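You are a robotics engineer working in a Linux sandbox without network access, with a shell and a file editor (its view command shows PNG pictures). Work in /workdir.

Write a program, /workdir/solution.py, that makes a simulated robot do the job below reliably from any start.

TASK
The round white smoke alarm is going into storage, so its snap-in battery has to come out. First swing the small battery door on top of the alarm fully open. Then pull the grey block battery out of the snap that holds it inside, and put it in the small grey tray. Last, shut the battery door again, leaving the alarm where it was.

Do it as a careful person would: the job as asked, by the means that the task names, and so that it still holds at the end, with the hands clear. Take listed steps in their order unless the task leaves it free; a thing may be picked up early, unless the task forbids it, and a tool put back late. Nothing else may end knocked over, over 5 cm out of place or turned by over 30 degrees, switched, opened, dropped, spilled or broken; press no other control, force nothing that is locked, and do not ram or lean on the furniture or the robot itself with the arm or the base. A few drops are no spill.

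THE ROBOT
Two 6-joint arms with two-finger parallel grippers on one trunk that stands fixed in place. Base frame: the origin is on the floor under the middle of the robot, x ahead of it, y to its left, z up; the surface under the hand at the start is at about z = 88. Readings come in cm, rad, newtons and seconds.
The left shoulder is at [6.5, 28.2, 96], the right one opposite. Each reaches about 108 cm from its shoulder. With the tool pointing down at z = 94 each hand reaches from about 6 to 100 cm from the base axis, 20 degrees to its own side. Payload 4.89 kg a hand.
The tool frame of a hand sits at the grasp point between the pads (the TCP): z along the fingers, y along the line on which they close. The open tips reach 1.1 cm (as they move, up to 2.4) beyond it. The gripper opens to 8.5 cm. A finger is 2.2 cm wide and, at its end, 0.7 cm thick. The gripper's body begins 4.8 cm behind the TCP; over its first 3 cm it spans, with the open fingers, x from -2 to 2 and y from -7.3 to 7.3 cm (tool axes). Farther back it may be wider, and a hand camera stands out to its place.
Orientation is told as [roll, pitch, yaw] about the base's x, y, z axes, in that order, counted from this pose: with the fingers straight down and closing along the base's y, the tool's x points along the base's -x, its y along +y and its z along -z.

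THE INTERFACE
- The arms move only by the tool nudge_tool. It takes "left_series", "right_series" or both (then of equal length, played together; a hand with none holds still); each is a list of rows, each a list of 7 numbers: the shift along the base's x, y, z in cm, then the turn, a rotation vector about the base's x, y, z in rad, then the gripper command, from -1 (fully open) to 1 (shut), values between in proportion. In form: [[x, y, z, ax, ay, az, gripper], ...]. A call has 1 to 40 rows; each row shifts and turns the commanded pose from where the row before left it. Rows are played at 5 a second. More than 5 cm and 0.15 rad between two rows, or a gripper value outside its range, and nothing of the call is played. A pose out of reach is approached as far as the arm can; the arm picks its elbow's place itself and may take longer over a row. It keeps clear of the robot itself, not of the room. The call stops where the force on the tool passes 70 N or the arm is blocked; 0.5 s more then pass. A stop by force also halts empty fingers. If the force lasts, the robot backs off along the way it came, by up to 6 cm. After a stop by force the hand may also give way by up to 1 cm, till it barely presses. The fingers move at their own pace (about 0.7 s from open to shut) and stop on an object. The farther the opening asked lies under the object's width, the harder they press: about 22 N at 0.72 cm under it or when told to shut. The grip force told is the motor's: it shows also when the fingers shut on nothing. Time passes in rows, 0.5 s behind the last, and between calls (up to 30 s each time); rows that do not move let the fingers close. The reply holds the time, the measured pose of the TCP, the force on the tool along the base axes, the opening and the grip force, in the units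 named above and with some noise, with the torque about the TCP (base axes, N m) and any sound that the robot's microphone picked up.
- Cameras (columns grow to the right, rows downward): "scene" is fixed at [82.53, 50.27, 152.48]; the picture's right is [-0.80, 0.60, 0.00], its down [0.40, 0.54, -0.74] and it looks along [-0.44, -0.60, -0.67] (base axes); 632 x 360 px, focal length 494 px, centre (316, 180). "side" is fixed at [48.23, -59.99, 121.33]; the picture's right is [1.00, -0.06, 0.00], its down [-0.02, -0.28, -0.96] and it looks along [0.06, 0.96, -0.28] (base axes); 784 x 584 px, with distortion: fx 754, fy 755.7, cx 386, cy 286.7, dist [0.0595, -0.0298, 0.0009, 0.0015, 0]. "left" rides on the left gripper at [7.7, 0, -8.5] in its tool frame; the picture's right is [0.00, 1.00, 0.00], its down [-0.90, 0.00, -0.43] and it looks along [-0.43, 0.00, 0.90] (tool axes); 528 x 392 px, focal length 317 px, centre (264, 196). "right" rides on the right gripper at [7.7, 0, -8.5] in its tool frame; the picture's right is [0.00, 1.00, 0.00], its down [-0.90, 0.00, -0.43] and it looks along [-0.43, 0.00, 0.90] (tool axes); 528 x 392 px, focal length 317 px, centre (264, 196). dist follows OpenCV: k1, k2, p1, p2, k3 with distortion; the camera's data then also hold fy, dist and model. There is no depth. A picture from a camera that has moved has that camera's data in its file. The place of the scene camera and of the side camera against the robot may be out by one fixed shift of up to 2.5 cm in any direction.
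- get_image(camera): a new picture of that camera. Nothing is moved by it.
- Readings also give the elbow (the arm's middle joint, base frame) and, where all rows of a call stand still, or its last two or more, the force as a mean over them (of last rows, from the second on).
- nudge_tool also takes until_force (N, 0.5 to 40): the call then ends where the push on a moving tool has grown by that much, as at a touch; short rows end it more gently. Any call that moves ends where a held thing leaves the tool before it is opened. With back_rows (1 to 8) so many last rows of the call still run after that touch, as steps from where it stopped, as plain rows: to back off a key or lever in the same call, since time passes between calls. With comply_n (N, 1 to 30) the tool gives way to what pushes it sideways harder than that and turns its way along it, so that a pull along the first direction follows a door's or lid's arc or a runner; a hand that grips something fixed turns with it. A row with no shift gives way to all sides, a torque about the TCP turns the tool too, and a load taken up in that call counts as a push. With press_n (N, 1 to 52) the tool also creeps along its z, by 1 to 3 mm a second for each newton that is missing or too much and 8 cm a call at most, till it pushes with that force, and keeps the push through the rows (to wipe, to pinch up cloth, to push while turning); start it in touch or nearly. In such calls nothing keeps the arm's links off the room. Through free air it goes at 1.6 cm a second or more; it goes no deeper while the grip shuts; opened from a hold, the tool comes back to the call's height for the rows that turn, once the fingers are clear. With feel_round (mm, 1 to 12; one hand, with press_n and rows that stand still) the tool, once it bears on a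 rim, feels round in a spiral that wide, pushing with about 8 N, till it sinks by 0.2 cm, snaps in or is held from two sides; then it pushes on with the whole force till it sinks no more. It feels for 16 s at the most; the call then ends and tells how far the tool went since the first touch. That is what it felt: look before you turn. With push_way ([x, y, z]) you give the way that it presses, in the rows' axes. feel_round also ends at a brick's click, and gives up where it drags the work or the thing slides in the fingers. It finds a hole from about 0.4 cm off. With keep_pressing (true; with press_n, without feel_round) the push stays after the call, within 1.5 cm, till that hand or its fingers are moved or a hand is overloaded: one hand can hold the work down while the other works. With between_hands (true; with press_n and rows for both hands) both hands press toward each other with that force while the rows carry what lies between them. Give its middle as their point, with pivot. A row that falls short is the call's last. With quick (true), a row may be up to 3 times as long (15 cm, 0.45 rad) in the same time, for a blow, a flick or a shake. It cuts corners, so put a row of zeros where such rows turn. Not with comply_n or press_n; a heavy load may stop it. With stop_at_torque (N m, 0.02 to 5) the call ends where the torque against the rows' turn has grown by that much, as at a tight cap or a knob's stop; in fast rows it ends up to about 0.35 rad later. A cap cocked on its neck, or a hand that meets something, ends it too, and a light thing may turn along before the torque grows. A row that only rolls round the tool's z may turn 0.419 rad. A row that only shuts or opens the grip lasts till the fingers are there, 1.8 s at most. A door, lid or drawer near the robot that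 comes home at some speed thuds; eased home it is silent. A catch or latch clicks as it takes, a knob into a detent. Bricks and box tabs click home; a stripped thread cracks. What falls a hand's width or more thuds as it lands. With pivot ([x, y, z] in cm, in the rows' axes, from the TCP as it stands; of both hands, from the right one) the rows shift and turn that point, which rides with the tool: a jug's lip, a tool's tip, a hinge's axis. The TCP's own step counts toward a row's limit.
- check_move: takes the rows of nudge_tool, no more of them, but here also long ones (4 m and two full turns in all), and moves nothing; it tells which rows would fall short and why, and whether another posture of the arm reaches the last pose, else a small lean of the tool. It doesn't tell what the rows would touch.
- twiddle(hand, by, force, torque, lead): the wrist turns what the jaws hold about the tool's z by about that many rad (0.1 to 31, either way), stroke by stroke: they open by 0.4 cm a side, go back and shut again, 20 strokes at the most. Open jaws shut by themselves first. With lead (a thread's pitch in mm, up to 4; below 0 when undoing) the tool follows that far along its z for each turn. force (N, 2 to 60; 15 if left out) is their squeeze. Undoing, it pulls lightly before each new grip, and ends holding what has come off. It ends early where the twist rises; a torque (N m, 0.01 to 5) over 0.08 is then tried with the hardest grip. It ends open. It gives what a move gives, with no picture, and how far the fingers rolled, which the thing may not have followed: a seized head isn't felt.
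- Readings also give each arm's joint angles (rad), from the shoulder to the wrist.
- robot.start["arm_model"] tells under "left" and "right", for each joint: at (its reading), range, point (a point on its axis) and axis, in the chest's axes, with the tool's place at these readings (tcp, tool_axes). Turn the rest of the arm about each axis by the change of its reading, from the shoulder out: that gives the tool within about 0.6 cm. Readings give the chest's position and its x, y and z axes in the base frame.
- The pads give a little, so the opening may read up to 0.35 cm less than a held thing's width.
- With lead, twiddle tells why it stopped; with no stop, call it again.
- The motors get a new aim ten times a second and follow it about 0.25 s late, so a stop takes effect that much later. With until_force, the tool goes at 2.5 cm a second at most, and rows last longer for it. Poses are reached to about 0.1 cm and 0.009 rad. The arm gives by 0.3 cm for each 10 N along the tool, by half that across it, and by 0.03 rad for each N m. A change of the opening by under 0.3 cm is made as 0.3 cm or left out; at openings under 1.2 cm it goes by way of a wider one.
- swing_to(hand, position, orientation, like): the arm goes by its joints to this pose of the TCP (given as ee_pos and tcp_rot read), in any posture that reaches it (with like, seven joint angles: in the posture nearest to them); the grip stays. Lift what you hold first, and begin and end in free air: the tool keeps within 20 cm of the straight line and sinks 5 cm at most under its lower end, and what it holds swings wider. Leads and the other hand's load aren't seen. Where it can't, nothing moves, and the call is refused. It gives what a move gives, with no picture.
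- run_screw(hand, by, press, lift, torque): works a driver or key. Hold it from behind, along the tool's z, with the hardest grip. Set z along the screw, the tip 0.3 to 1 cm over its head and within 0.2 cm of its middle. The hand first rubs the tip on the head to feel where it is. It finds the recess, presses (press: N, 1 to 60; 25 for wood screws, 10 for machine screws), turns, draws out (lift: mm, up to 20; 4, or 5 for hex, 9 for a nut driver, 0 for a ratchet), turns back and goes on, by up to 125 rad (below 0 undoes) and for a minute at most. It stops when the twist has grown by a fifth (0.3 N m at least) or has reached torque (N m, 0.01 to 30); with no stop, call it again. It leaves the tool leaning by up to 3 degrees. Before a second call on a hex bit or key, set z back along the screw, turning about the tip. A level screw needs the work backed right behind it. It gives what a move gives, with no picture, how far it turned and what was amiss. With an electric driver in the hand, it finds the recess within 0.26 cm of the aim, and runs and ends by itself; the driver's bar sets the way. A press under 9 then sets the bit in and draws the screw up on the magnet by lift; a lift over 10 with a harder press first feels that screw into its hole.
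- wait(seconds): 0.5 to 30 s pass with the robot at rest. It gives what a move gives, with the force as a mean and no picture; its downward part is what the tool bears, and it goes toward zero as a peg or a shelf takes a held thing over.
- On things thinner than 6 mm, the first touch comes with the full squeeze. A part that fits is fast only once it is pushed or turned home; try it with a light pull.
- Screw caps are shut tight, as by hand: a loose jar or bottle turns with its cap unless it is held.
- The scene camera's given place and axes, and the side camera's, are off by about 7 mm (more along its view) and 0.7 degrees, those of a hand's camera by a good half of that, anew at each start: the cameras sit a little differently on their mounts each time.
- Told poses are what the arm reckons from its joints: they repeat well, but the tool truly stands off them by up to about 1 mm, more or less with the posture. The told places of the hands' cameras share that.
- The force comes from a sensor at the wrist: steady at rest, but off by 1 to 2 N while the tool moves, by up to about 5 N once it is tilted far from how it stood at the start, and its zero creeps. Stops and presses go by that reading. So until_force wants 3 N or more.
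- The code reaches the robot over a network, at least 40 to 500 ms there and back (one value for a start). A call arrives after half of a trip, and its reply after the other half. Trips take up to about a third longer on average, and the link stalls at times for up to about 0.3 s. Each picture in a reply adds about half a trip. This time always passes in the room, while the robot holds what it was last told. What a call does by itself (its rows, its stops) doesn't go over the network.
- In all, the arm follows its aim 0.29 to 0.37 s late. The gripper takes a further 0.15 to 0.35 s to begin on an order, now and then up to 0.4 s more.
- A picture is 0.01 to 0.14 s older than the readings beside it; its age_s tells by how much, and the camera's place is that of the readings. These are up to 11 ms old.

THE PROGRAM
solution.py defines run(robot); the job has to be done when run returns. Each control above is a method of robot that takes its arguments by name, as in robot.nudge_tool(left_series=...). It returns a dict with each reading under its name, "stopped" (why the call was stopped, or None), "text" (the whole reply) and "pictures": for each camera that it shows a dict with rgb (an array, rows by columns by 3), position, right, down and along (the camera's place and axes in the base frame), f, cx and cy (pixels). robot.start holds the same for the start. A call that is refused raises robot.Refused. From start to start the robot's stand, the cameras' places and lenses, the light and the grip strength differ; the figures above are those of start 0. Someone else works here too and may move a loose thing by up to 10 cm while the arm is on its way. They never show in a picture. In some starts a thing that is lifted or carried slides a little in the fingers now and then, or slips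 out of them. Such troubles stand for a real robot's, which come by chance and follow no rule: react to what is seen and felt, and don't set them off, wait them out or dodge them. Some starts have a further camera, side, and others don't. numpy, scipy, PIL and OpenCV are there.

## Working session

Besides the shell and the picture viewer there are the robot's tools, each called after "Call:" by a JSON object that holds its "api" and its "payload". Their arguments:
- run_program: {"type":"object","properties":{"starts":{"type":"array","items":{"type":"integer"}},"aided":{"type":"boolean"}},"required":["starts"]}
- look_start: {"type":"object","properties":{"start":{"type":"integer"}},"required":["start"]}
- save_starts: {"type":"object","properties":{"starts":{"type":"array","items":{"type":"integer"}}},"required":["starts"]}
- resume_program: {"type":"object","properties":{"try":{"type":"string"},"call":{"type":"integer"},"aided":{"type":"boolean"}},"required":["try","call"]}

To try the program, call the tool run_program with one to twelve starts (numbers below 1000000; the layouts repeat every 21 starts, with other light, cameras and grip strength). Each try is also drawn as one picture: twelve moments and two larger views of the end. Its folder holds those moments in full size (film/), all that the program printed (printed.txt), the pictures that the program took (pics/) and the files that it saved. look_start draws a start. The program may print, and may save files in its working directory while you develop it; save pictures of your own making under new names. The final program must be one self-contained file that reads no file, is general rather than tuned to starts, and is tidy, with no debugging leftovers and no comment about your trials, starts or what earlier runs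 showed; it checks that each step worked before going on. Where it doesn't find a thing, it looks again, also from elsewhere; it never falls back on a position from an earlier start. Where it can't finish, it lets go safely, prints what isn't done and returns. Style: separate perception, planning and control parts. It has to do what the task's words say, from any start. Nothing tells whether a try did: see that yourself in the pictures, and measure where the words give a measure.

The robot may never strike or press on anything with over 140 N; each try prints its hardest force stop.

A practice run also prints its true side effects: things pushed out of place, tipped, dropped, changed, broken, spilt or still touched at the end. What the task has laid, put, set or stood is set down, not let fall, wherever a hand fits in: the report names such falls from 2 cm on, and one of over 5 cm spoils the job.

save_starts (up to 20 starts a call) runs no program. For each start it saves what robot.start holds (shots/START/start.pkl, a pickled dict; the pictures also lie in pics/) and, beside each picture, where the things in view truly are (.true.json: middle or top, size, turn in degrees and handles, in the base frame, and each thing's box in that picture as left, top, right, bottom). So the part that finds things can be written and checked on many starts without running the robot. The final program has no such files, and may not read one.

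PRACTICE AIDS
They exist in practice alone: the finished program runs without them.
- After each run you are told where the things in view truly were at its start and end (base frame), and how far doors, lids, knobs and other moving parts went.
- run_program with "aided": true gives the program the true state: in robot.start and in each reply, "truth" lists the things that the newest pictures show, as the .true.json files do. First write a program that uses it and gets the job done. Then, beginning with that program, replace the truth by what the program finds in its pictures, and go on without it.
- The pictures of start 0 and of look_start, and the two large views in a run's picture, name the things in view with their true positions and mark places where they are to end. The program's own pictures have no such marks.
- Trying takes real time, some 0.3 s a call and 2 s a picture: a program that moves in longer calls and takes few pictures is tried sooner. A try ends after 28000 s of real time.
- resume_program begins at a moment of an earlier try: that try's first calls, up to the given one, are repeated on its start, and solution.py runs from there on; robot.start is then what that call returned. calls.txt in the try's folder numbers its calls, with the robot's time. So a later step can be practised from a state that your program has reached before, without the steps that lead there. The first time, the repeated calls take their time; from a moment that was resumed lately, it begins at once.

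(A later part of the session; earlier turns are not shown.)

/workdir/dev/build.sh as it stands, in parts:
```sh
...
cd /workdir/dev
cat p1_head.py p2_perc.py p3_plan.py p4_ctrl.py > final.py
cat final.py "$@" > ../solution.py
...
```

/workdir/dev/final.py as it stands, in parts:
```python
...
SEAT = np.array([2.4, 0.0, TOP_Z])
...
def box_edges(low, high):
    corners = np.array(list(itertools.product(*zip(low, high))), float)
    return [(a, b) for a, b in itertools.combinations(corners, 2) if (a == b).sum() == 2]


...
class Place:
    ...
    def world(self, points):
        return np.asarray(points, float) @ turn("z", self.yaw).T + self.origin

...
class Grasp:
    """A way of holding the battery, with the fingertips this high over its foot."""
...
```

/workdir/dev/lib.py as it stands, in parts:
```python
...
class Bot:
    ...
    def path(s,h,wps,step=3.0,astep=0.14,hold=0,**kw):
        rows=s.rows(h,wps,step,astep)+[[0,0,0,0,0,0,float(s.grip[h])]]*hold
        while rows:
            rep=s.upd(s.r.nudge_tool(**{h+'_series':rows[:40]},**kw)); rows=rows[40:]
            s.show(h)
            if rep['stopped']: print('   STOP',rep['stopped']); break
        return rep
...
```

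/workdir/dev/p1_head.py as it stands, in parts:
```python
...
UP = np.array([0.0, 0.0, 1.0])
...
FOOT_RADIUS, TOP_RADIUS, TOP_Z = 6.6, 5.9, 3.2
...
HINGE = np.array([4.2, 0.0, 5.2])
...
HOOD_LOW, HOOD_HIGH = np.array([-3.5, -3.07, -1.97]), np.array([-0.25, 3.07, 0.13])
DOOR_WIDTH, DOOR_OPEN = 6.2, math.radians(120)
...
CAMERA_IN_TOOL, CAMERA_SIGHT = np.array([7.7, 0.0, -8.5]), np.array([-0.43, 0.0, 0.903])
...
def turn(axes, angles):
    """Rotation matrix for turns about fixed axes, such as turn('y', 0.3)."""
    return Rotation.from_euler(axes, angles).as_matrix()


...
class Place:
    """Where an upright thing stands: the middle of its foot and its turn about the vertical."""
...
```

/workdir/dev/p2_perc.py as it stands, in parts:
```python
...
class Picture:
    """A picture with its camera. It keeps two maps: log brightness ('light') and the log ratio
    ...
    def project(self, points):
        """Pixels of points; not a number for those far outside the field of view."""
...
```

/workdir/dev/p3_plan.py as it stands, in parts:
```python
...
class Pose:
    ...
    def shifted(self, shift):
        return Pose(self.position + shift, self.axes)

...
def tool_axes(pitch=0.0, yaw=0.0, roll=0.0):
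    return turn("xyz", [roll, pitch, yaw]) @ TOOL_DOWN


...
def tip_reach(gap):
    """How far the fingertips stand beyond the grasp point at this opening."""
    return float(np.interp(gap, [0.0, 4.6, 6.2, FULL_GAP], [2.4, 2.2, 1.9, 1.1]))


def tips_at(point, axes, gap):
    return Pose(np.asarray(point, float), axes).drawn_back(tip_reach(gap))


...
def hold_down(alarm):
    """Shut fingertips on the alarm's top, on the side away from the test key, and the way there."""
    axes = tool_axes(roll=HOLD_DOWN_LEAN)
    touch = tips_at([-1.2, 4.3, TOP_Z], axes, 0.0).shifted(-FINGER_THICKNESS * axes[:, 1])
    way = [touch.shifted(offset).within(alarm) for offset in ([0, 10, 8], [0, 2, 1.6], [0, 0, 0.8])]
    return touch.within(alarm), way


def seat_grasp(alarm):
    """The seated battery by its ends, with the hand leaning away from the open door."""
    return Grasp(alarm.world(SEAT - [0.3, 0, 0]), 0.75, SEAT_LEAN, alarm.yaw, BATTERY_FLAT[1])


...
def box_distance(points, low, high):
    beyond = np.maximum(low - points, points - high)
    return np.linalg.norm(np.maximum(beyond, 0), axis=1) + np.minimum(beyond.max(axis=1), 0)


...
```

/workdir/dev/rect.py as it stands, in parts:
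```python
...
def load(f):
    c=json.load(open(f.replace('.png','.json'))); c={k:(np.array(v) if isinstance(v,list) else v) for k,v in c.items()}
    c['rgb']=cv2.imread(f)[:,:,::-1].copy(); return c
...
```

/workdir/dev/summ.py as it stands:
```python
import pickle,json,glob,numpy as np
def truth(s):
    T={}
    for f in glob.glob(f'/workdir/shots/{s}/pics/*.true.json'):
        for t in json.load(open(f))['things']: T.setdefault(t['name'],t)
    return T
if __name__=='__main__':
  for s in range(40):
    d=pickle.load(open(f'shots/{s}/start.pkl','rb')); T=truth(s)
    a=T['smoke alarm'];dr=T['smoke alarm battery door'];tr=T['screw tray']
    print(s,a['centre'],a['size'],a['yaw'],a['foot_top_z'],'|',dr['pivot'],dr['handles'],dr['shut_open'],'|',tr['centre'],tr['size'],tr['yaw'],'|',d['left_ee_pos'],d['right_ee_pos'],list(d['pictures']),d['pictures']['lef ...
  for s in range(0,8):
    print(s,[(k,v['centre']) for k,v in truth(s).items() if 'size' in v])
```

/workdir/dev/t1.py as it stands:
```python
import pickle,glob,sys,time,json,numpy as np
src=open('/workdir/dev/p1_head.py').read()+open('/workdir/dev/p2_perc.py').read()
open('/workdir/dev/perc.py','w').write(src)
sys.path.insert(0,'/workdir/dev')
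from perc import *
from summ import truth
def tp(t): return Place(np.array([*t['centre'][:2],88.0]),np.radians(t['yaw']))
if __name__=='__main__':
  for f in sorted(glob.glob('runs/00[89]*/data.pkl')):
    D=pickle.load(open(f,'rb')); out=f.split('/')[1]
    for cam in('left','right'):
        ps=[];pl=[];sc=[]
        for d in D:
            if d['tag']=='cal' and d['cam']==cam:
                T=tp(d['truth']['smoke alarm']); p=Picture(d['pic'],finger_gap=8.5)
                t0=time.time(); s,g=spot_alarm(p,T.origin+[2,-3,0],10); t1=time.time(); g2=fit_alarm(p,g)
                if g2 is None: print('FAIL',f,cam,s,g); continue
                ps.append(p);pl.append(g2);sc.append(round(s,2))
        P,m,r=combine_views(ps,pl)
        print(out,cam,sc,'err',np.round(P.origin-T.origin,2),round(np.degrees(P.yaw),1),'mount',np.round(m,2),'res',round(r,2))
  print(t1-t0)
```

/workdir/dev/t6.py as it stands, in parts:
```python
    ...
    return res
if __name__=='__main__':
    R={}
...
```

```bash
cd /workdir && for s in 13 14 16; do echo == $s; awk '/DROPPED/{f=1} f' runs/014_start$s/log.txt | grep -v "spot_alarm\|fit_alarm\|PIC\|spot_tray" | grep -A9 "spot_battery" | cut -c1-235 | head -34; done
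```

```text
== 13
    spot_battery 0.56 B(P([75.63  7.17 91.38],-0.5),(2.6, 4.6, 1.7),alarm)
TRUE {'name': 'old nine volt battery', 'centre': [75.1, 7.0, 92.0], 'size': [2.6, 4.6, 1.7], 'yaw': 0.0, 'tilt': 0, 'foot_top_z': [91.2, 92.9]}
93 t=175.1 right p=[68.1, 6.83, 99.59] r=[-0.004, -0.445, 0.024] F=[0.9, -1.7, -0.3] gap=8.48 gf=0.1 door=120.0 A=[73.2, 7.0, 90.5] 1.0 0 B=[75.1, 7.0, 92.0] 0.0 0  
95 t=177.5 right p=[72.3, 6.99, 98.58] r=[0.005, -0.45, 0.021] F=[-0.5, -2.3, -0.3] gap=6.2 gf=0.1 door=120.0 A=[73.2, 7.0, 90.5] 1.0 0 B=[75.1, 7.0, 92.0] 0.0 0  
96 t=180.6 right p=[74.39, 7.0, 94.04] r=[0.005, -0.45, 0.021] F=[0.0, -2.5, -0.1] gap=6.2 gf=0.0 door=120.0 A=[73.2, 7.0, 90.5] 1.0 0 B=[75.1, 7.0, 92.0] 0.0 0  
97 t=182.1 right p=[74.39, 7.0, 94.04] r=[0.005, -0.45, 0.021] F=[0.1, -2.5, 0.1] gap=4.89 gf=0.0 door=120.0 A=[73.2, 7.0, 90.5] 1.0 0 B=[75.1, 7.0, 92.0] 0.0 0  
98 t=184.2 right p=[74.39, 7.0, 94.06] r=[0.005, -0.45, 0.021] F=[-0.4, -2.5, 0.3] gap=4.63 gf=29.9 door=120.0 A=[73.2, 7.0, 90.5] 1.0 0 B=[75.1, 7.0, 92.0] 0.0 0  
99 t=187.5 left p=[71.67, 22.85, 101.29] r=[-0.958, 0.003, 0.025] F=[-0.2, 2.4, -1.2] gap=0.0 gf=23.4 door=120.0 A=[73.2, 7.0, 90.5] 1.0 0 B=[75.1, 7.0, 92.0] 0.0 0  
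100 t=190.4 left p=[71.85, 12.77, 94.12] r=[-0.965, 0.0, 0.024] F=[-0.4, 2.9, -1.7] gap=0.0 gf=23.8 door=120.0 A=[73.2, 7.0, 90.5] 1.0 0 B=[75.1, 7.0, 92.1] 0.0 0  
101 t=193.9 left p=[71.85, 12.8, 93.07] r=[-0.965, 0.0, 0.024] F=[-0.3, 1.8, 0.0] gap=0.0 gf=23.8 door=120.0 A=[73.2, 7.0, 90.5] 1.0 0 B=[75.1, 7.0, 92.0] 0.0 0  stopped in row 14 (left hand): the force on the tool changed by as much a
--
    spot_battery 0.44 B(P([73.12  7.28 91.38],4.1),(2.6, 4.6, 1.7),alarm)
TRUE {'name': 'old nine volt battery', 'centre': [72.8, 7.0, 92.4], 'size': [2.6, 4.6, 1.7], 'yaw': 4.0, 'tilt': 10, 'foot_top_z': [91.2, 93.7]}
    loose_grasp Grasp(foot=array([73.1224    ,  7.27733333, 91.38176751]), tip_height=0.5721443551799752, pitch=0.25, yaw=np.float64(0.07231048690662689), width=4.6)
127 t=240.5 right p=[73.93, 7.57, 103.32] r=[-0.016, 0.167, -0.557] F=[0.4, -0.1, 0.2] gap=8.53 gf=0.0 door=120.0 A=[73.2, 7.0, 90.5] 1.0 0 B=[72.8, 7.0, 92.4] 4.0 10  
128 t=241.8 left p=[49.98, 31.92, 119.98] r=[0.002, -0.005, 0.0] F=[0.5, 1.0, 0.3] gap=8.53 gf=0.1 door=120.0 A=[73.2, 7.0, 90.5] 1.0 0 B=[72.8, 7.0, 92.4] 4.0 10  
129 t=246.0 right p=[47.97, -22.01, 120.03] r=[-0.003, 0.0, -0.002] F=[1.2, -0.2, -0.1] gap=8.53 gf=0.0 door=120.0 A=[73.2, 7.0, 90.5] 1.0 0 B=[72.8, 7.0, 92.4] 4.0 10  
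130 t=249.9 right p=[71.17, 6.98, 102.47] r=[0.0, 0.098, 0.004] F=[-0.1, 0.6, -0.1] gap=8.53 gf=0.0 door=120.0 A=[73.2, 7.0, 90.5] 1.0 0 B=[72.8, 7.0, 92.4] 4.0 10  
132 t=252.7 right p=[72.07, 5.55, 102.5] r=[0.004, 0.1, 1.099] F=[0.5, 0.3, -0.3] gap=8.53 gf=0.0 door=120.0 A=[73.2, 7.0, 90.5] 1.0 0 B=[72.8, 7.0, 92.4] 4.0 10  
134 t=257.1 right p=[72.07, 8.42, 102.5] r=[-0.009, 0.103, -1.098] F=[0.3, 0.0, -0.8] gap=8.53 gf=0.0 door=120.0 A=[73.2, 7.0, 90.5] 1.0 0 B=[72.8, 7.0, 92.4] 4.0 10  
    spot_battery 0.41 B(P([72.66  7.26 91.38],4.2),(2.6, 4.6, 1.7),alarm)
    loose_grasp Grasp(foot=array([72.6574784 ,  7.26      , 91.38176751]), tip_height=0.5721443551799752, pitch=0.25, yaw=np.float64(0.07246846413720753), width=4.6)
136 t=259.4 right p=[73.75, 7.85, 102.55] r=[-0.012, 0.18, -0.501] F=[-0.3, 1.0, 0.2] gap=8.53 gf=0.1 door=120.0 A=[73.2, 7.0, 90.5] 1.0 0 B=[72.8, 7.0, 92.4] 4.0 10  
137 t=260.7 left p=[50.03, 32.04, 119.98] r=[-0.005, 0.0, 0.0] F=[-0.3, 0.6, 0.4] gap=8.53 gf=0.0 door=120.0 A=[73.2, 7.0, 90.5] 1.0 0 B=[72.8, 7.0, 92.4] 4.0 10  
138 t=264.8 right p=[47.85, -22.0, 120.01] r=[-0.007, -0.002, 0.002] F=[0.4, -0.6, 0.2] gap=8.53 gf=0.0 door=120.0 A=[73.2, 7.0, 90.5] 1.0 0 B=[72.8, 7.0, 92.4] 4.0 10  
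139 t=268.7 right p=[71.26, 6.98, 102.45] r=[-0.002, 0.101, 0.0] F=[0.6, 0.3, -0.3] gap=8.53 gf=0.1 door=120.0 A=[73.2, 7.0, 90.5] 1.0 0 B=[72.8, 7.0, 92.4] 4.0 10  
141 t=271.6 right p=[72.06, 5.52, 102.62] r=[0.005, 0.101, 1.098] F=[0.3, -0.1, -0.5] gap=8.53 gf=0.0 door=120.0 A=[73.2, 7.0, 90.5] 1.0 0 B=[72.8, 7.0, 92.4] 4.0 10  
143 t=276.0 right p=[72.07, 8.47, 102.42] r=[-0.002, 0.101, -1.098] F=[0.8, 0.0, -0.3] gap=8.53 gf=0.0 door=120.0 A=[73.2, 7.0, 90.5] 1.0 0 B=[72.8, 7.0, 92.4] 4.0 10  
    spot_battery 0.42 B(P([72.69  7.24 91.38],4.0),(2.6, 4.6, 1.7),alarm)
== 14
    spot_battery 0.54 B(P([70.18  6.72 91.33],84.5),(2.6, 4.6, 1.7),alarm)
TRUE {'name': 'old nine volt battery', 'centre': [69.9, 7.0, 92.0], 'size': [2.6, 4.6, 1.7], 'yaw': -4.0, 'tilt': 0, 'foot_top_z': [91.2, 92.9]}
    loose_grasp Grasp(foot=array([70.17733333,  6.7197824 , 91.3282493 ]), tip_height=0.7784620875223534, pitch=-0.45, yaw=np.float64(-0.09673951138094061), width=2.6)
93 t=188.6 right p=[65.28, 7.31, 102.24] r=[-0.003, -0.45, -0.096] F=[-0.4, -0.3, 0.4] gap=8.48 gf=0.0 door=120.0 A=[68.2, 7.0, 90.5] 0.0 0 B=[69.9, 7.0, 92.0] -4.0 0  
94 t=190.7 right p=[66.99, 6.96, 98.59] r=[-0.003, -0.45, -0.096] F=[-1.0, -0.2, 0.6] gap=4.22 gf=0.0 door=120.0 A=[68.2, 7.0, 90.5] 0.0 0 B=[69.9, 7.0, 92.0] -4.0 0  
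95 t=193.6 right p=[68.74, 6.95, 95.32] r=[0.003, -0.45, -0.098] F=[-0.6, 0.3, 2.1] gap=4.22 gf=0.2 door=120.0 A=[68.2, 7.0, 90.5] 0.0 0 B=[70.1, 7.0, 92.1] -3.0 2  stopped in row 10 (right hand): the force on the tool changed by as mu
96 t=194.9 left p=[50.02, 31.91, 120.0] r=[0.0, -0.002, 0.0] F=[0.4, 0.4, -0.4] gap=8.48 gf=0.1 door=120.0 A=[68.2, 7.0, 90.5] 0.0 0 B=[70.1, 7.0, 92.1] -3.0 2  
97 t=197.3 right p=[66.97, 7.06, 101.95] r=[0.002, -0.45, -0.098] F=[-0.8, -0.3, 0.2] gap=4.22 gf=0.1 door=120.0 A=[68.2, 7.0, 90.5] 0.0 0 B=[70.0, 7.0, 92.0] -3.0 0  
98 t=201.2 right p=[47.92, -22.07, 120.04] r=[0.0, 0.002, 0.004] F=[-0.1, -0.1, -0.1] gap=8.51 gf=0.0 door=120.0 A=[68.2, 7.0, 90.5] 0.0 0 B=[70.0, 7.0, 92.0] -3.0 0  
99 t=205.2 right p=[68.36, 7.05, 102.37] r=[0.002, 0.098, 0.0] F=[-0.1, -0.2, -0.2] gap=8.51 gf=0.1 door=120.0 A=[68.2, 7.0, 90.5] 0.0 0 B=[70.0, 7.0, 92.0] -3.0 0  
--
    spot_battery 0.52 B(P([70.26  6.62 91.33],-75.8),(2.6, 4.6, 1.7),alarm)
    loose_grasp Grasp(foot=array([70.26      ,  6.61974827, 91.3282493 ]), tip_height=0.7784620875223534, pitch=-0.45, yaw=np.float64(0.24723436585850633), width=2.6)
105 t=217.2 right p=[65.5, 5.35, 102.26] r=[-0.009, -0.454, 0.249] F=[-1.0, -0.4, 0.4] gap=8.51 gf=0.1 door=120.0 A=[68.2, 7.0, 90.5] 0.0 0 B=[70.0, 7.0, 92.0] -3.0 0  
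106 t=218.8 right p=[67.18, 5.82, 98.69] r=[0.002, -0.447, 0.244] F=[-0.6, -0.5, 0.3] gap=4.22 gf=0.1 door=120.0 A=[68.2, 7.0, 90.5] 0.0 0 B=[70.0, 7.0, 92.0] -3.0 0  
107 t=221.8 right p=[69.07, 6.4, 94.94] r=[0.004, -0.459, 0.251] F=[-0.3, -0.7, 1.2] gap=4.22 gf=0.1 door=114.7 A=[68.6, 7.0, 90.5] 1.0 0 B=[70.5, 7.1, 92.0] -1.0 0  stopped in row 12 (right hand): the force on the tool changed by as m
108 t=223.2 left p=[49.99, 32.1, 120.04] r=[0.0, -0.002, 0.0] F=[0.3, 0.4, -0.3] gap=8.48 gf=0.1 door=114.7 A=[68.6, 7.0, 90.5] 1.0 0 B=[70.5, 7.1, 92.0] -1.0 0  
109 t=225.5 right p=[67.3, 5.91, 101.98] r=[0.003, -0.461, 0.251] F=[-0.8, 0.0, 0.0] gap=4.22 gf=0.0 door=114.7 A=[68.6, 7.0, 90.5] 1.0 0 B=[70.5, 7.1, 92.0] -1.0 0  
110 t=229.3 right p=[48.05, -22.06, 120.08] r=[0.004, 0.0, -0.002] F=[-0.1, -0.3, 0.1] gap=8.51 gf=0.1 door=114.7 A=[68.6, 7.0, 90.5] 1.0 0 B=[70.5, 7.1, 92.0] -1.0 0  
111 t=233.2 right p=[68.89, 7.07, 102.41] r=[-0.002, 0.098, 0.002] F=[-0.8, -0.7, 0.1] gap=8.51 gf=0.0 door=114.7 A=[68.6, 7.0, 90.5] 1.0 0 B=[70.5, 7.1, 92.0] -1.0 0  
113 t=236.2 right p=[69.78, 5.64, 102.42] r=[0.0, 0.101, 1.103] F=[-0.5, -0.2, -0.1] gap=8.51 gf=0.0 door=114.7 A=[68.6, 7.0, 90.5] 1.0 0 B=[70.5, 7.1, 92.0] -1.0 0  
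--
    spot_battery 0.52 B(P([70.86  6.86 91.33],-68.4),(2.6, 4.6, 1.7),alarm)
== 16
    spot_battery 0.51 B(P([69.94  6.53 91.36],86.3),(2.6, 4.6, 1.7),alarm)
TRUE {'name': 'old nine volt battery', 'centre': [69.7, 6.9, 92.0], 'size': [2.6, 4.6, 1.7], 'yaw': 0.0, 'tilt': 0, 'foot_top_z': [91.2, 92.9]}
    loose_grasp Grasp(foot=array([69.9397824 ,  6.5261824 , 91.36487072]), tip_height=0.7784620875223534, pitch=-0.45, yaw=np.float64(-0.06432545597910178), width=2.6)
93 t=191.7 right p=[64.99, 6.77, 102.25] r=[0.0, -0.45, -0.061] F=[0.1, -0.1, 0.9] gap=8.47 gf=0.0 door=120.0 A=[67.9, 7.0, 90.5] 0.0 0 B=[69.7, 6.9, 92.0] 0.0 0  
94 t=193.3 right p=[66.8, 6.72, 98.68] r=[-0.002, -0.45, -0.061] F=[-0.3, -0.6, 0.8] gap=4.24 gf=0.1 door=120.0 A=[67.9, 7.0, 90.5] 0.0 0 B=[69.7, 6.9, 92.0] 0.0 0  
95 t=196.2 right p=[68.51, 6.72, 95.33] r=[0.009, -0.452, -0.075] F=[0.4, -0.2, 2.2] gap=4.24 gf=0.1 door=120.0 A=[67.9, 7.0, 90.5] 0.0 0 B=[69.8, 6.9, 92.1] 0.0 1  stopped in row 10 (right hand): the force on the tool changed by as mu
96 t=197.6 left p=[50.02, 32.03, 119.96] r=[-0.002, -0.005, -0.002] F=[-0.8, -0.6, -0.4] gap=8.52 gf=0.0 door=120.0 A=[67.9, 7.0, 90.5] 0.0 0 B=[69.8, 6.8, 92.1] 0.0 2  
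97 t=200.0 right p=[66.68, 6.72, 101.97] r=[0.007, -0.452, -0.073] F=[-0.5, -0.4, 0.8] gap=4.24 gf=0.0 door=120.0 A=[67.9, 7.0, 90.5] 0.0 0 B=[69.8, 6.8, 92.0] 0.0 0  
98 t=203.8 right p=[47.96, -22.01, 120.01] r=[0.003, 0.002, 0.005] F=[0.1, 0.3, 0.3] gap=8.52 gf=0.1 door=120.0 A=[67.9, 7.0, 90.5] 0.0 0 B=[69.8, 6.8, 92.0] 0.0 0  
99 t=207.8 right p=[68.13, 6.88, 102.48] r=[-0.005, 0.094, 0.003] F=[0.0, -0.3, -0.1] gap=8.52 gf=0.1 door=120.0 A=[67.9, 7.0, 90.5] 0.0 0 B=[69.8, 6.8, 92.0] 0.0 0  
--
    spot_battery 0.51 B(P([69.94  6.58 91.36],-87.2),(2.6, 4.6, 1.7),alarm)
    loose_grasp Grasp(foot=array([69.9357824 ,  6.57744   , 91.36487072]), tip_height=0.7784620875223534, pitch=-0.45, yaw=np.float64(0.048470286655385664), width=2.6)
105 t=219.6 right p=[65.0, 6.27, 102.29] r=[-0.004, -0.454, 0.051] F=[0.1, -0.4, 0.9] gap=8.52 gf=0.0 door=120.0 A=[67.9, 7.0, 90.5] 0.0 0 B=[69.8, 6.8, 92.0] 0.0 0  
106 t=221.9 right p=[66.72, 6.49, 98.76] r=[0.009, -0.445, 0.045] F=[0.4, -0.5, 1.3] gap=4.2 gf=0.0 door=120.0 A=[67.9, 7.0, 90.5] 0.0 0 B=[69.8, 6.8, 92.0] 0.0 0  
107 t=224.9 right p=[68.63, 6.53, 95.26] r=[0.014, -0.457, 0.046] F=[-0.9, -0.4, 2.6] gap=4.2 gf=0.2 door=120.0 A=[67.9, 7.0, 90.5] 0.0 0 B=[70.0, 6.8, 92.0] 0.0 0  stopped in row 12 (right hand): the force on the tool changed by as mu
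108 t=226.3 left p=[50.02, 32.0, 120.0] r=[0.0, 0.003, -0.002] F=[-0.5, 0.1, -1.4] gap=8.52 gf=0.1 door=120.0 A=[67.9, 7.0, 90.5] 0.0 0 B=[70.0, 6.8, 92.0] 0.0 0  
109 t=228.8 right p=[66.84, 6.38, 102.05] r=[0.01, -0.457, 0.046] F=[-0.5, -0.3, 0.9] gap=4.2 gf=0.0 door=120.0 A=[67.9, 7.0, 90.5] 0.0 0 B=[70.0, 6.8, 92.0] 0.0 0  
110 t=232.6 right p=[47.95, -21.94, 119.97] r=[0.003, 0.0, 0.002] F=[0.1, 0.1, 0.2] gap=8.52 gf=0.0 door=120.0 A=[67.9, 7.0, 90.5] 0.0 0 B=[70.0, 6.8, 92.0] 0.0 0  
111 t=236.6 right p=[68.39, 6.76, 102.44] r=[-0.005, 0.1, 0.0] F=[-0.2, -0.4, 0.0] gap=8.52 gf=0.1 door=120.0 A=[67.9, 7.0, 90.5] 0.0 0 B=[70.0, 6.8, 92.0] 0.0 0  
113 t=239.7 right p=[69.32, 5.34, 102.42] r=[0.0, 0.099, 1.096] F=[-0.1, -0.2, 0.3] gap=8.52 gf=0.1 door=120.0 A=[67.9, 7.0, 90.5] 0.0 0 B=[70.0, 6.8, 92.0] 0.0 0  
--
    spot_battery 0.64 B(P([70.97  7.21 91.36],1.6),(1.7, 4.6, 2.6),alarm)
```

```bash
cd /workdir && grep -c "other arm" runs/01[0-4]*/log.txt; grep -h -B1 "other arm" runs/01[0-4]*/log.txt | cut -c1-150; echo; grep -h "left .*r=\[-0.9[56]" runs/013_start1[34]/log.txt | cut -c1-260 | head -24; ls runs/014_start15/film runs/014_start15/pics | head -30
```

```text
runs/010_start12/log.txt:0
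runs/011_start12/log.txt:0
runs/012_start41/log.txt:0
runs/012_start42/log.txt:0
runs/012_start43/log.txt:0
runs/012_start44/log.txt:0
runs/012_start45/log.txt:0
runs/012_start46/log.txt:0
runs/013_start13/log.txt:0
runs/013_start14/log.txt:0
runs/013_start15/log.txt:0
runs/014_start13/log.txt:0
runs/014_start14/log.txt:0
runs/014_start15/log.txt:1
runs/014_start16/log.txt:0
66 t=138.7 left p=[71.96, 13.05, 94.16] r=[-0.965, 0.005, -0.004] F=[-1.1, -0.2, -0.6] gap=0.0 gf=25.2 door=119.8 A=[73.1, 7.1, 90.5] 0.0 0 B=[75.5, 7
67 t=140.0 left p=[71.98, 13.02, 94.07] r=[-0.967, 0.004, -0.005] F=[-1.6, -0.6, -2.4] gap=0.0 gf=25.9 door=119.8 A=[73.1, 7.1, 90.6] 0.0 0 B=[75.5, 7

67 t=128.5 left p=[71.92, 22.89, 101.37] r=[-0.963, -0.002, 0.005] F=[-0.8, 2.6, -0.9] gap=0.0 gf=24.4 door=119.6 A=[73.2, 7.2, 90.5] 0.0 0 B=[75.6, 7.2, 92.1] 0.0 0  
68 t=131.4 left p=[72.0, 12.99, 94.22] r=[-0.964, 0.0, -0.005] F=[0.1, 3.6, -1.6] gap=0.0 gf=24.9 door=119.6 A=[73.2, 7.1, 90.5] 0.0 0 B=[75.6, 7.2, 92.1] 0.0 0  
69 t=135.5 left p=[71.99, 13.0, 93.09] r=[-0.965, -0.002, -0.005] F=[-1.2, 1.9, 5.1] gap=0.0 gf=24.7 door=119.7 A=[73.2, 7.2, 90.5] 0.0 0 B=[75.6, 7.2, 92.1] 0.0 0  
70 t=138.2 left p=[71.95, 16.24, 101.81] r=[-0.962, 0.0, -0.005] F=[-0.6, 2.3, -1.5] gap=0.0 gf=25.1 door=119.7 A=[73.2, 7.2, 90.5] 0.0 0 B=[75.6, 7.2, 92.1] 0.0 0  
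89 t=175.4 left p=[71.88, 23.02, 101.47] r=[-0.96, 0.004, 0.009] F=[-0.3, 2.5, -1.5] gap=0.0 gf=24.2 door=119.8 A=[73.2, 7.2, 90.5] 0.0 0 B=[75.6, 7.2, 92.1] 0.0 0  
90 t=178.3 left p=[71.85, 13.05, 94.23] r=[-0.961, 0.004, 0.009] F=[-0.2, 2.6, -1.8] gap=0.0 gf=25.0 door=119.8 A=[73.2, 7.2, 90.5] 0.0 0 B=[75.6, 7.2, 92.1] 0.0 0  
91 t=182.4 left p=[71.85, 12.99, 93.07] r=[-0.961, 0.002, 0.009] F=[-1.4, 2.6, 3.6] gap=0.0 gf=24.9 door=119.8 A=[73.2, 7.2, 90.5] 0.0 0 B=[75.6, 7.2, 92.1] 0.0 0  
92 t=185.1 left p=[71.83, 16.27, 101.76] r=[-0.96, 0.004, 0.009] F=[0.3, 2.4, -0.6] gap=0.0 gf=24.3 door=119.8 A=[73.2, 7.2, 90.5] 0.0 0 B=[75.6, 7.2, 92.1] 0.0 0  
111 t=222.9 left p=[71.86, 23.06, 101.36] r=[-0.962, 0.002, 0.002] F=[-0.4, 2.0, -1.2] gap=0.0 gf=22.8 door=119.9 A=[73.2, 7.1, 90.5] 0.0 0 B=[75.6, 7.1, 92.1] 0.0 0  
112 t=225.8 left p=[71.95, 13.07, 94.26] r=[-0.962, 0.002, 0.008] F=[-0.4, 2.4, -0.9] gap=0.0 gf=22.8 door=119.9 A=[73.2, 7.1, 90.5] 0.0 0 B=[75.6, 7.1, 92.1] 0.0 0  
113 t=229.9 left p=[71.95, 13.1, 93.07] r=[-0.96, -0.003, 0.009] F=[-0.3, 1.6, 1.5] gap=0.0 gf=22.7 door=120.0 A=[73.2, 7.1, 90.5] 0.0 0 B=[75.6, 7.1, 92.1] 0.0 0  
114 t=232.6 left p=[71.9, 16.32, 101.82] r=[-0.958, -0.004, 0.009] F=[-0.8, 1.7, -1.5] gap=0.0 gf=22.7 door=120.0 A=[73.2, 7.1, 90.5] 0.0 0 B=[75.6, 7.1, 92.1] 0.0 0  
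133 t=269.7 left p=[71.91, 22.92, 101.51] r=[-0.958, -0.002, 0.004] F=[-0.1, 2.3, -1.0] gap=0.0 gf=17.0 door=120.0 A=[73.1, 7.1, 90.5] 0.0 0 B=[75.5, 7.1, 92.1] 0.0 0  
134 t=272.6 left p=[71.88, 12.92, 94.24] r=[-0.963, 0.004, 0.002] F=[0.1, 2.1, -1.7] gap=0.0 gf=17.3 door=120.0 A=[73.1, 7.1, 90.5] 0.0 0 B=[75.5, 7.1, 92.1] 0.0 0  
135 t=276.6 left p=[71.93, 12.97, 93.09] r=[-0.963, 0.004, 0.002] F=[-0.7, 1.9, -0.1] gap=0.0 gf=17.3 door=120.0 A=[73.1, 7.1, 90.5] 0.0 0 B=[75.5, 7.1, 92.1] 0.0 0  stopped in row 17 (left hand): the force on the tool changed by as much as was asked; the comm
136 t=278.3 left p=[71.93, 12.97, 93.08] r=[-0.967, 0.002, 0.002] F=[-1.6, 1.9, 4.1] gap=0.0 gf=17.1 door=120.0 A=[73.1, 7.1, 90.5] 0.0 0 B=[75.5, 7.1, 92.1] 0.0 0  
138 t=284.1 left p=[71.86, 22.91, 101.13] r=[-0.958, -0.002, 0.002] F=[-0.2, 1.6, -0.9] gap=0.0 gf=17.0 door=120.0 A=[73.1, 7.1, 90.5] 0.0 0 B=[75.4, 7.2, 92.8] 0.0 1  
139 t=286.0 left p=[71.85, 26.16, 103.5] r=[-0.96, -0.002, 0.002] F=[0.0, 2.5, -1.4] gap=0.0 gf=17.2 door=120.0 A=[73.1, 7.1, 90.5] 0.0 0 B=[75.4, 7.2, 92.8] 0.0 1  
67 t=133.2 left p=[66.9, 23.01, 101.2] r=[-0.958, -0.002, 0.005] F=[1.3, 1.6, -0.9] gap=0.0 gf=29.4 door=119.9 A=[68.2, 7.2, 90.5] 1.0 0 B=[70.6, 7.2, 92.1] 1.0 0  
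68 t=136.1 left p=[66.96, 13.02, 94.2] r=[-0.96, 0.0, 0.005] F=[2.8, 3.0, -0.8] gap=0.0 gf=29.7 door=119.9 A=[68.2, 7.2, 90.5] 1.0 0 B=[70.6, 7.2, 92.1] 1.0 0  
69 t=140.3 left p=[67.01, 12.95, 93.07] r=[-0.963, -0.002, 0.005] F=[0.9, 1.1, 4.9] gap=0.0 gf=29.8 door=119.9 A=[68.2, 7.2, 90.5] 1.0 0 B=[70.6, 7.2, 92.1] 1.0 0  
70 t=143.1 left p=[66.95, 16.24, 101.73] r=[-0.962, 0.0, 0.005] F=[2.0, 1.4, -0.8] gap=0.0 gf=29.3 door=120.0 A=[68.2, 7.2, 90.5] 1.0 0 B=[70.6, 7.2, 92.1] 1.0 0  
runs/014_start15/film:
00_0s.png
01_11s.png
02_23s.png
03_38s.png
04_49s.png
05_63s.png
06_74s.png
07_91s.png
08_107s.png
09_114s.png
10_130s.png
11_140s.png

runs/014_start15/pics:
000_left.json
000_left.png
000_right.json
000_right.png
000_scene.json
000_scene.png
000_side.json
000_side.png
004_scene.json
004_scene.png
007_left.json
007_left.png
009_left.json
009_left.png
012_left.json
```

View /workdir/runs/014_start15/film.png

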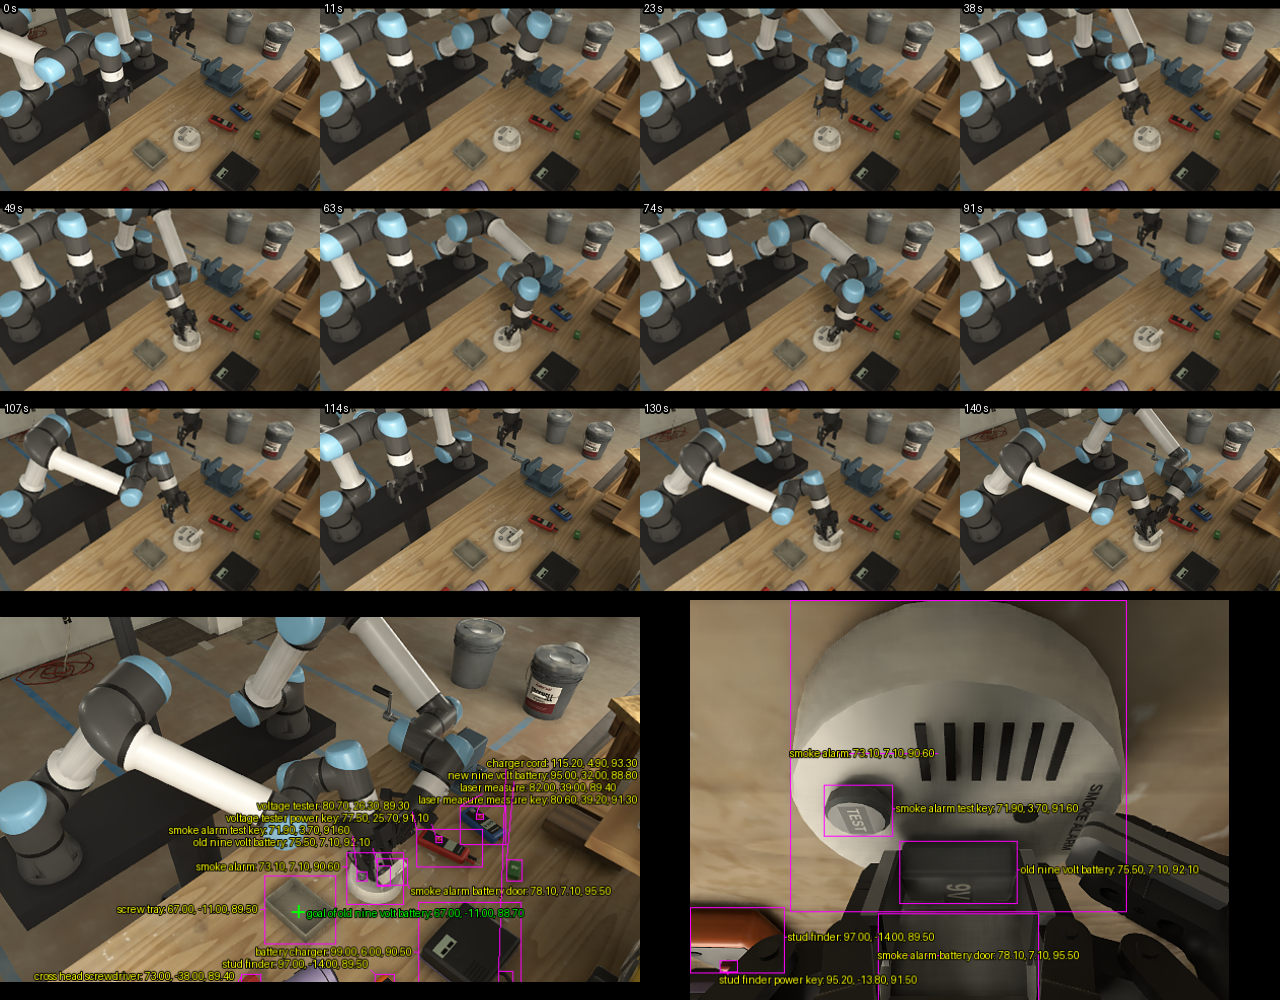

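```bash
cd /workdir/dev && cat > clr.py <<'E'
exec(open('p1_head.py').read()+open('p2_perc.py').read()+open('p3_plan.py').read())
from scipy.spatial import cKDTree
def link(a,b,r,w):
    P=[]
    for t in np.linspace(0,1,max(int(np.linalg.norm(np.subtract(a,b))/0.3),2)):
        c=np.array(a)*(1-t)+np.array(b)*t
        for ang in np.linspace(0,2*np.pi,10,endpoint=False):
            for x in np.linspace(-w,w,7): P.append([x,c[0]+r*np.cos(ang),c[1]+r*np.sin(ang)])
    return P
def gripper(gap):
    tip=tip_reach(gap); th=np.interp(gap,[0,4.6,8.5],[0.8,0.38,0]); h=gap/2
    fo=(2.57+h,tip-5.1); kn=(3.06+3.15*np.cos(th)+0.38*np.sin(th),5.49+3.15*np.sin(th)-0.38*np.cos(th)-13.85)
    fi=(0.77+h,tip-4.45)
    P=link((h+.35,tip-.35),(h+.35,tip-3.7),.35,1.1)+link((h+1.0,tip-3.3),fo,.6,1.35)+link(fo,kn,.6,1.35)+link(kn,(3.06,-8.4),.7,1.0)+link(fi,(1.3,-7.8),.6,1.95)
    P=np.array(P); P=np.vstack([P,P*[1,-1,1]])
    palm=[[3.75*np.cos(a),3.9*np.sin(a),z] for a in np.linspace(0,6.28,50) for z in np.arange(-30,-7.5,.5)]
    cam=[CAMERA_IN_TOOL+[x,y,z] for x in np.linspace(-4,2.3,8) for y in np.linspace(-2.5,2.5,7) for z in (-3,-1.5,0,1)]
    return np.vstack([P,palm,cam])
G0,G1=gripper(0),gripper(4.6)
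A=Place(np.zeros(3),0.)
def put(G,p): return G@p.axes.T+p.position
pk=seat_grasp(A).pick
R=cKDTree(np.vstack([put(G1,pk.shifted(d*UP)) for d in (0,0.4,0.8)]))
def pose(cx,cy,lean,az,spin=0):
    axes=turn('z',az)@tool_axes(roll=-lean)@turn('z',spin)
    t=tips_at([cx,cy,TOP_Z],axes,0.0)
    L=put(G0,t); near=L[(G0[:,2]>1.5)]; low=near[np.argsort(near[:,2])[:7]].mean(0)
    return t.shifted(np.array([cx,cy,TOP_Z])-low)
def ev(t):
    d=[R.query(put(G0,t.shifted(u*UP)))[0].min() for u in (0,0.8)]
    L=put(G0,t); out=L[np.hypot(L[:,0],L[:,1])>7]; lo=out[out[:,2].argmin()]
    hood=box_distance((L-HINGE)@turn('y',DOOR_OPEN),HOOD_LOW,HOOD_HIGH).min()
    return np.round(d,2),np.round(lo,1),round(hood,1)
if __name__=='__main__':
  print('now',ev(hold_down(A)[0]))
  for cx,cy in ((-1.2,5.1),(0,5.2),(1.5,5.0),(2.4,4.7),(-3,4.2)):
    for lean in (0.96,1.05):
        for az in (0.5,0,-0.3,-0.6):
            print(cx,cy,lean,az,*ev(pose(cx,cy,lean,az)))
E
python clr.py
```

```text
now (array([0.24, 0.01]), array([-0.2, 14.2,  3.6]), np.float64(3.3))
-1.2 5.1 0.96 0.5 [0.24 0.07] [-5.  14.2  3.4] 3.8
-1.2 5.1 0.96 0 [0.95 0.73] [-0.2 15.   3.4] 3.7
-1.2 5.1 0.96 -0.3 [0.81 0.61] [ 2.7 14.2  3.4] 3.5
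-1.2 5.1 0.96 -0.6 [0.29 0.07] [ 5.2 12.7  3.4] 2.9
-1.2 5.1 1.05 0.5 [0.99 0.72] [-5.  14.2  2.5] 3.9
-1.2 5.1 1.05 0 [1.45 1.13] [-0.2 14.9  2.5] 3.7
-1.2 5.1 1.05 -0.3 [1.27 0.93] [ 2.7 14.2  2.5] 3.6
-1.2 5.1 1.05 -0.6 [0.75 0.51] [ 5.2 12.7  2.5] 3.1
0 5.2 0.96 0.5 [0.18 0.05] [-3.8 14.3  3.4] 3.2
0 5.2 0.96 0 [1.13 0.93] [ 1.  15.1  3.4] 2.9
0 5.2 0.96 -0.3 [1.11 0.92] [ 3.9 14.3  3.4] 2.9
0 5.2 0.96 -0.6 [0.8  0.62] [ 6.4 12.8  3.4] 2.4
0 5.2 1.05 0.5 [0.77 0.5 ] [-3.8 14.3  2.5] 3.3
0 5.2 1.05 0 [1.55 1.2 ] [ 1.  15.   2.5] 3.0
0 5.2 1.05 -0.3 [1.25 1.24] [ 3.9 14.3  2.5] 2.9
0 5.2 1.05 -0.6 [1.07 1.04] [ 6.4 12.8  2.5] 2.6
1.5 5.0 0.96 0.5 [0.12 0.04] [-2.3 14.1  3.4] 2.5
1.5 5.0 0.96 0 [1.11 0.92] [ 2.5 14.9  3.4] 2.2
1.5 5.0 0.96 -0.3 [1.   0.98] [ 5.4 14.1  3.4] 2.1
1.5 5.0 0.96 -0.6 [0.78 0.78] [ 7.9 12.6  3.4] 2.0
1.5 5.0 1.05 0.5 [0.65 0.43] [-2.3 14.1  2.5] 2.6
1.5 5.0 1.05 0 [1.35 1.26] [ 2.5 14.8  2.5] 2.2
1.5 5.0 1.05 -0.3 [1.08 1.06] [ 5.4 14.1  2.5] 2.1
1.5 5.0 1.05 -0.6 [0.86 0.85] [ 7.9 12.6  2.5] 2.0
2.4 4.7 0.96 0.5 [0.07 0.06] [-1.4 13.8  3.4] 2.0
2.4 4.7 0.96 0 [0.93 0.72] [ 3.4 14.6  3.4] 1.6
2.4 4.7 0.96 -0.3 [0.84 0.74] [ 6.3 13.8  3.4] 1.6
2.4 4.7 0.96 -0.6 [0.6  0.48] [ 8.8 12.3  3.4] 1.4
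2.4 4.7 1.05 0.5 [0.49 0.25] [-1.4 13.8  2.5] 2.0
2.4 4.7 1.05 0 [1.05 1.05] [ 3.4 14.5  2.5] 1.7
2.4 4.7 1.05 -0.3 [0.91 0.83] [ 6.3 13.8  2.5] 1.6
2.4 4.7 1.05 -0.6 [0.68 0.56] [ 8.8 12.3  2.5] 1.5
-3 4.2 0.96 0.5 [0.21 0.11] [-6.8 13.3  3.4] 4.9
-3 4.2 0.96 0 [0.1  0.02] [-2.  14.1  3.4] 4.8
-3 4.2 0.96 -0.3 [0.03 0.01] [ 0.9 13.3  3.4] 4.1
-3 4.2 0.96 -0.6 [0.01 0.02] [ 3.4 11.8  3.4] 3.3
-3 4.2 1.05 0.5 [1.04 0.76] [-6.8 13.3  2.5] 5.0
-3 4.2 1.05 0 [0.62 0.37] [-2.  14.   2.5] 4.9
-3 4.2 1.05 -0.3 [0.15 0.06] [ 0.9 13.3  2.5] 4.2
-3 4.2 1.05 -0.6 [0.01 0.01] [ 3.4 11.8  2.5] 3.3
```

```bash
cd /workdir/dev && cat > clr2.py <<'E'
from clr import *
res=[]
for cx,cy in ((-1.2,5.0),(0,5.1),(1.2,5.0)):
    for lean in (0.75,0.85,0.96,1.05,1.15):
        for az in (0.25,0,-0.25):
            for spin in np.radians([-90,-60,-30,0,30,60,90]):
                t=pose(cx,cy,lean,az,spin); d,lo,hood=ev(t)
                if lo[2]>=3.3: res.append((d.min(),cx,cy,lean,az,round(np.degrees(spin)),lo,hood,np.round(t.position+t.axes@CAMERA_IN_TOOL,1)))
res.sort(key=lambda r:-r[0])
for r in res[:14]: print(*r)
for sp in (-60,-30,0,30,60):
    print(*[r for r in res if r[5]==sp][0])
E
python clr2.py; python - <<'E'
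import pickle,glob
f=sorted(glob.glob('/workdir/shots/*/start.pkl'))[0]
s=pickle.load(open(f,'rb'))
m=s['arm_model']['left']
print([ (j['at'],j['range']) for j in (m['joints'] if 'joints' in m else m)] if True else m)
E
```

```text
1.03 1.2 5.0 0.96 -0.25 0 [ 4.6 14.3  3.4] 2.2 [-4.2 15.1  9.9]
0.88 1.2 5.0 0.96 0 0 [ 2.2 14.9  3.4] 2.3 [-6.5 13.4  9.9]
0.87 0 5.1 0.96 -0.25 0 [ 3.4 14.4  3.4] 2.8 [-5.4 15.2  9.9]
0.84 0 5.1 0.96 0 0 [ 1.  15.   3.4] 2.9 [-7.7 13.5  9.9]
0.74 1.2 5.0 0.96 0 30 [-5.6 16.5  3.7] 1.6 [-4.9 15.4  7. ]
0.63 -1.2 5.0 0.96 0 0 [-0.2 14.9  3.4] 3.6 [-8.9 13.4  9.9]
0.6 1.2 5.0 1.15 -0.25 -90 [1.2 8.9 4. ] 1.8 [ 2.7 11.1 15.7]
0.59 -1.2 5.0 0.96 -0.25 0 [ 2.2 14.3  3.4] 3.5 [-6.6 15.1  9.9]
0.59 1.2 5.0 1.15 0 -90 [0.3 8.8 4. ] 1.7 [ 1.3 11.3 15.7]
0.57 1.2 5.0 1.15 0.25 -90 [-0.7  8.5  4. ] 1.8 [-0.4 11.1 15.7]
0.56 1.2 5.0 1.05 -0.25 -90 [1.6 6.8 4.3] 1.8 [ 2.4  9.9 16.2]
0.54 1.2 5.0 1.05 0.25 -60 [-0.1  7.4  3.9] 1.7 [-3.9  9.2 15.3]
0.53 1.2 5.0 1.15 0.25 -60 [-0.1  7.5  3.7] 1.8 [-4.2 10.3 14.7]
0.52 0 5.1 0.96 0 30 [-6.8 16.6  3.7] 2.2 [-6.1 15.5  7. ]
0.54 1.2 5.0 1.05 0.25 -60 [-0.1  7.4  3.9] 1.7 [-3.9  9.2 15.3]
0.5 0 5.1 0.96 -0.25 -30 [ 0.3 10.3  3.9] 3.2 [-5.5 12.7 13.3]
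1.03 1.2 5.0 0.96 -0.25 0 [ 4.6 14.3  3.4] 2.2 [-4.2 15.1  9.9]
0.74 1.2 5.0 0.96 0 30 [-5.6 16.5  3.7] 1.6 [-4.9 15.4  7. ]
0.04 -1.2 5.0 0.75 -0.25 60 [-0.5 18.4  4.3] 2.7 [-1.9 17.   7.3]Traceback (most recent call last):
  File "<stdin>", line 5, in <module>
TypeError: string indices must be integers, not 'str'
```

```bash
cd /workdir/dev && cat > clr3.py <<'E'
from clr import *
for pitch in (-0.45,-0.55,-0.65):
  pk=Grasp(SEAT-[0.3,0,0],0.3+1.1*abs(np.sin(pitch)),pitch,0.,4.6).pick
  RP=np.vstack([put(G1,pk.shifted(d*UP)) for d in (0,0.4,0.8)]); R=cKDTree(RP)
  for cx,cy,lean,az in ((-1.2,4.3,.96,0),(0,5.3,.96,0),(1.5,5.15,.96,0),(1.5,5.15,.96,-.3),(2.5,4.75,.96,-.3),(2.5,4.75,.96,-.6),(3.2,4.3,.96,-.7),(1.5,5.15,1.0,-.2)):
    t=pose(cx,cy,lean,az); L=put(G0,t); d,i=R.query(L); k=d.argmin()
    hi=L[:,2]>7; 
    print(pitch,(cx,cy,lean,az),'min',round(d[k],2),np.round(L[k],1),np.round(RP[i[k]],1),'linkage',round(d[hi].min(),2))
E
python clr3.py
```

```text
-0.45 (-1.2, 4.3, 0.96, 0) min 0.2 [-2.6  6.9 12.1] [-2.6  6.7 12.1] linkage 0.2
-0.45 (0, 5.3, 0.96, 0) min 1.23 [-1.3  6.8  8.1] [-1.5  5.6  8.3] linkage 1.23
-0.45 (1.5, 5.15, 0.96, 0) min 1.26 [0.2 6.8 8.9] [0.  5.6 9.3] linkage 1.26
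-0.45 (1.5, 5.15, 0.96, -0.3) min 1.15 [2.3 4.1 4.2] [2.3 3.  4.5] linkage 1.49
-0.45 (2.5, 4.75, 0.96, -0.3) min 0.92 [3.3 3.7 4.2] [3.  2.9 4.6] linkage 1.4
-0.45 (2.5, 4.75, 0.96, -0.6) min 0.69 [3.  3.5 4.2] [3.  2.9 4.6] linkage 1.8
-0.45 (3.2, 4.3, 0.96, -0.7) min 0.55 [3.3 3.3 4.2] [3.  2.9 4.6] linkage 2.15
-0.45 (1.5, 5.15, 1.0, -0.2) min 1.29 [2.4 4.3 4.3] [2.3 3.  4.5] linkage 1.68
-0.55 (-1.2, 4.3, 0.96, 0) min 0.18 [-2.1  5.9  8.5] [-2.2  5.7  8.5] linkage 0.18
-0.55 (0, 5.3, 0.96, 0) min 1.22 [-1.3  6.7  7.7] [-1.3  5.5  8. ] linkage 1.22
-0.55 (1.5, 5.15, 0.96, 0) min 1.29 [0.2 6.8 8.9] [0.  5.6 9.2] linkage 1.29
-0.55 (1.5, 5.15, 0.96, -0.3) min 1.18 [2.3 4.1 4.2] [2.2 3.  4.6] linkage 1.62
-0.55 (2.5, 4.75, 0.96, -0.3) min 1.03 [3.  3.8 4.2] [2.6 2.9 4.6] linkage 1.61
-0.55 (2.5, 4.75, 0.96, -0.6) min 0.77 [3.  3.5 4.2] [2.6 2.9 4.6] linkage 2.11
-0.55 (3.2, 4.3, 0.96, -0.7) min 0.7 [3.4 3.4 4.4] [3.  2.9 4.8] linkage 2.47
-0.55 (1.5, 5.15, 1.0, -0.2) min 1.31 [2.4 4.3 4.3] [2.2 3.  4.6] linkage 1.77
-0.65 (-1.2, 4.3, 0.96, 0) min 0.09 [-2.6  5.8  8.1] [-2.6  5.7  8.1] linkage 0.09
-0.65 (0, 5.3, 0.96, 0) min 1.21 [-1.3  6.6  7.3] [-1.7  5.5  7.7] linkage 1.21
-0.65 (1.5, 5.15, 0.96, 0) min 1.34 [0.2 6.6 8.1] [-0.1  5.4  8.5] linkage 1.34
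-0.65 (1.5, 5.15, 0.96, -0.3) min 1.22 [2.3 4.1 4.2] [2.2 3.  4.7] linkage 1.75
-0.65 (2.5, 4.75, 0.96, -0.3) min 1.1 [2.6 3.9 4.2] [2.3 2.9 4.5] linkage 1.9
-0.65 (2.5, 4.75, 0.96, -0.6) min 0.87 [3.  3.5 4.2] [2.6 2.9 4.7] linkage 2.41
-0.65 (3.2, 4.3, 0.96, -0.7) min 0.85 [3.4 3.4 4.4] [2.9 2.9 4.9] linkage 2.73
-0.65 (1.5, 5.15, 1.0, -0.2) min 1.35 [2.4 4.3 4.3] [2.2 3.  4.7] linkage 1.84
```

```bash
cd /workdir/dev && cat > t8.py <<'E'
import sys; sys.path.insert(0,'/workdir/dev')
from t1 import *
def recs(pat='/workdir/runs/01[4-9]*/drops.pkl'):
    for f in sorted(glob.glob(pat)):
        for i,r in enumerate(pickle.load(open(f,'rb'))):
            r['name']=f.split('/')[-2]+f'#{i}'; r['A']=Place(*r['alarm']); r['T']=Place(*r['tray'])
            for k in('far','close'): r[k+'P']=[Picture(d,r['mount'],8.5) for d in r[k]]
            yield r
def crop(d,p,c,box=None,R=75,k=2.4,col=(0,255,0)):
    im=cv2.resize(np.ascontiguousarray(d['rgb'][...,::-1]),None,fx=k,fy=k,interpolation=cv2.INTER_CUBIC)
    if box is not None:
        h=np.array(box.size)/2
        for a,b in box_edges([-h[0],-h[1],0],[h[0],h[1],2*h[2]]):
            u,v=(p.project(box.place.world(np.array([a,b])))+.5)*k
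            cv2.line(im,tuple(np.int32(u)),tuple(np.int32(v)),col,1)
    u=np.int32(p.project(np.array(c,float))*k); R=int(R*k)
    im=cv2.copyMakeBorder(im,R,R,R,R,0)
    return im[u[1]:u[1]+2*R,u[0]:u[0]+2*R]
if __name__=='__main__':
    rows=[]
    for r in recs():
        B=r['truth']['old nine volt battery']
        rows.append(np.hstack([crop(d,p,B['centre']) for d,p in zip(r['close'],r['closeP'])]))
    cv2.imwrite('/workdir/dev/g.png',np.vstack(rows))
E
python t8.py
```

```text
(no output)
```

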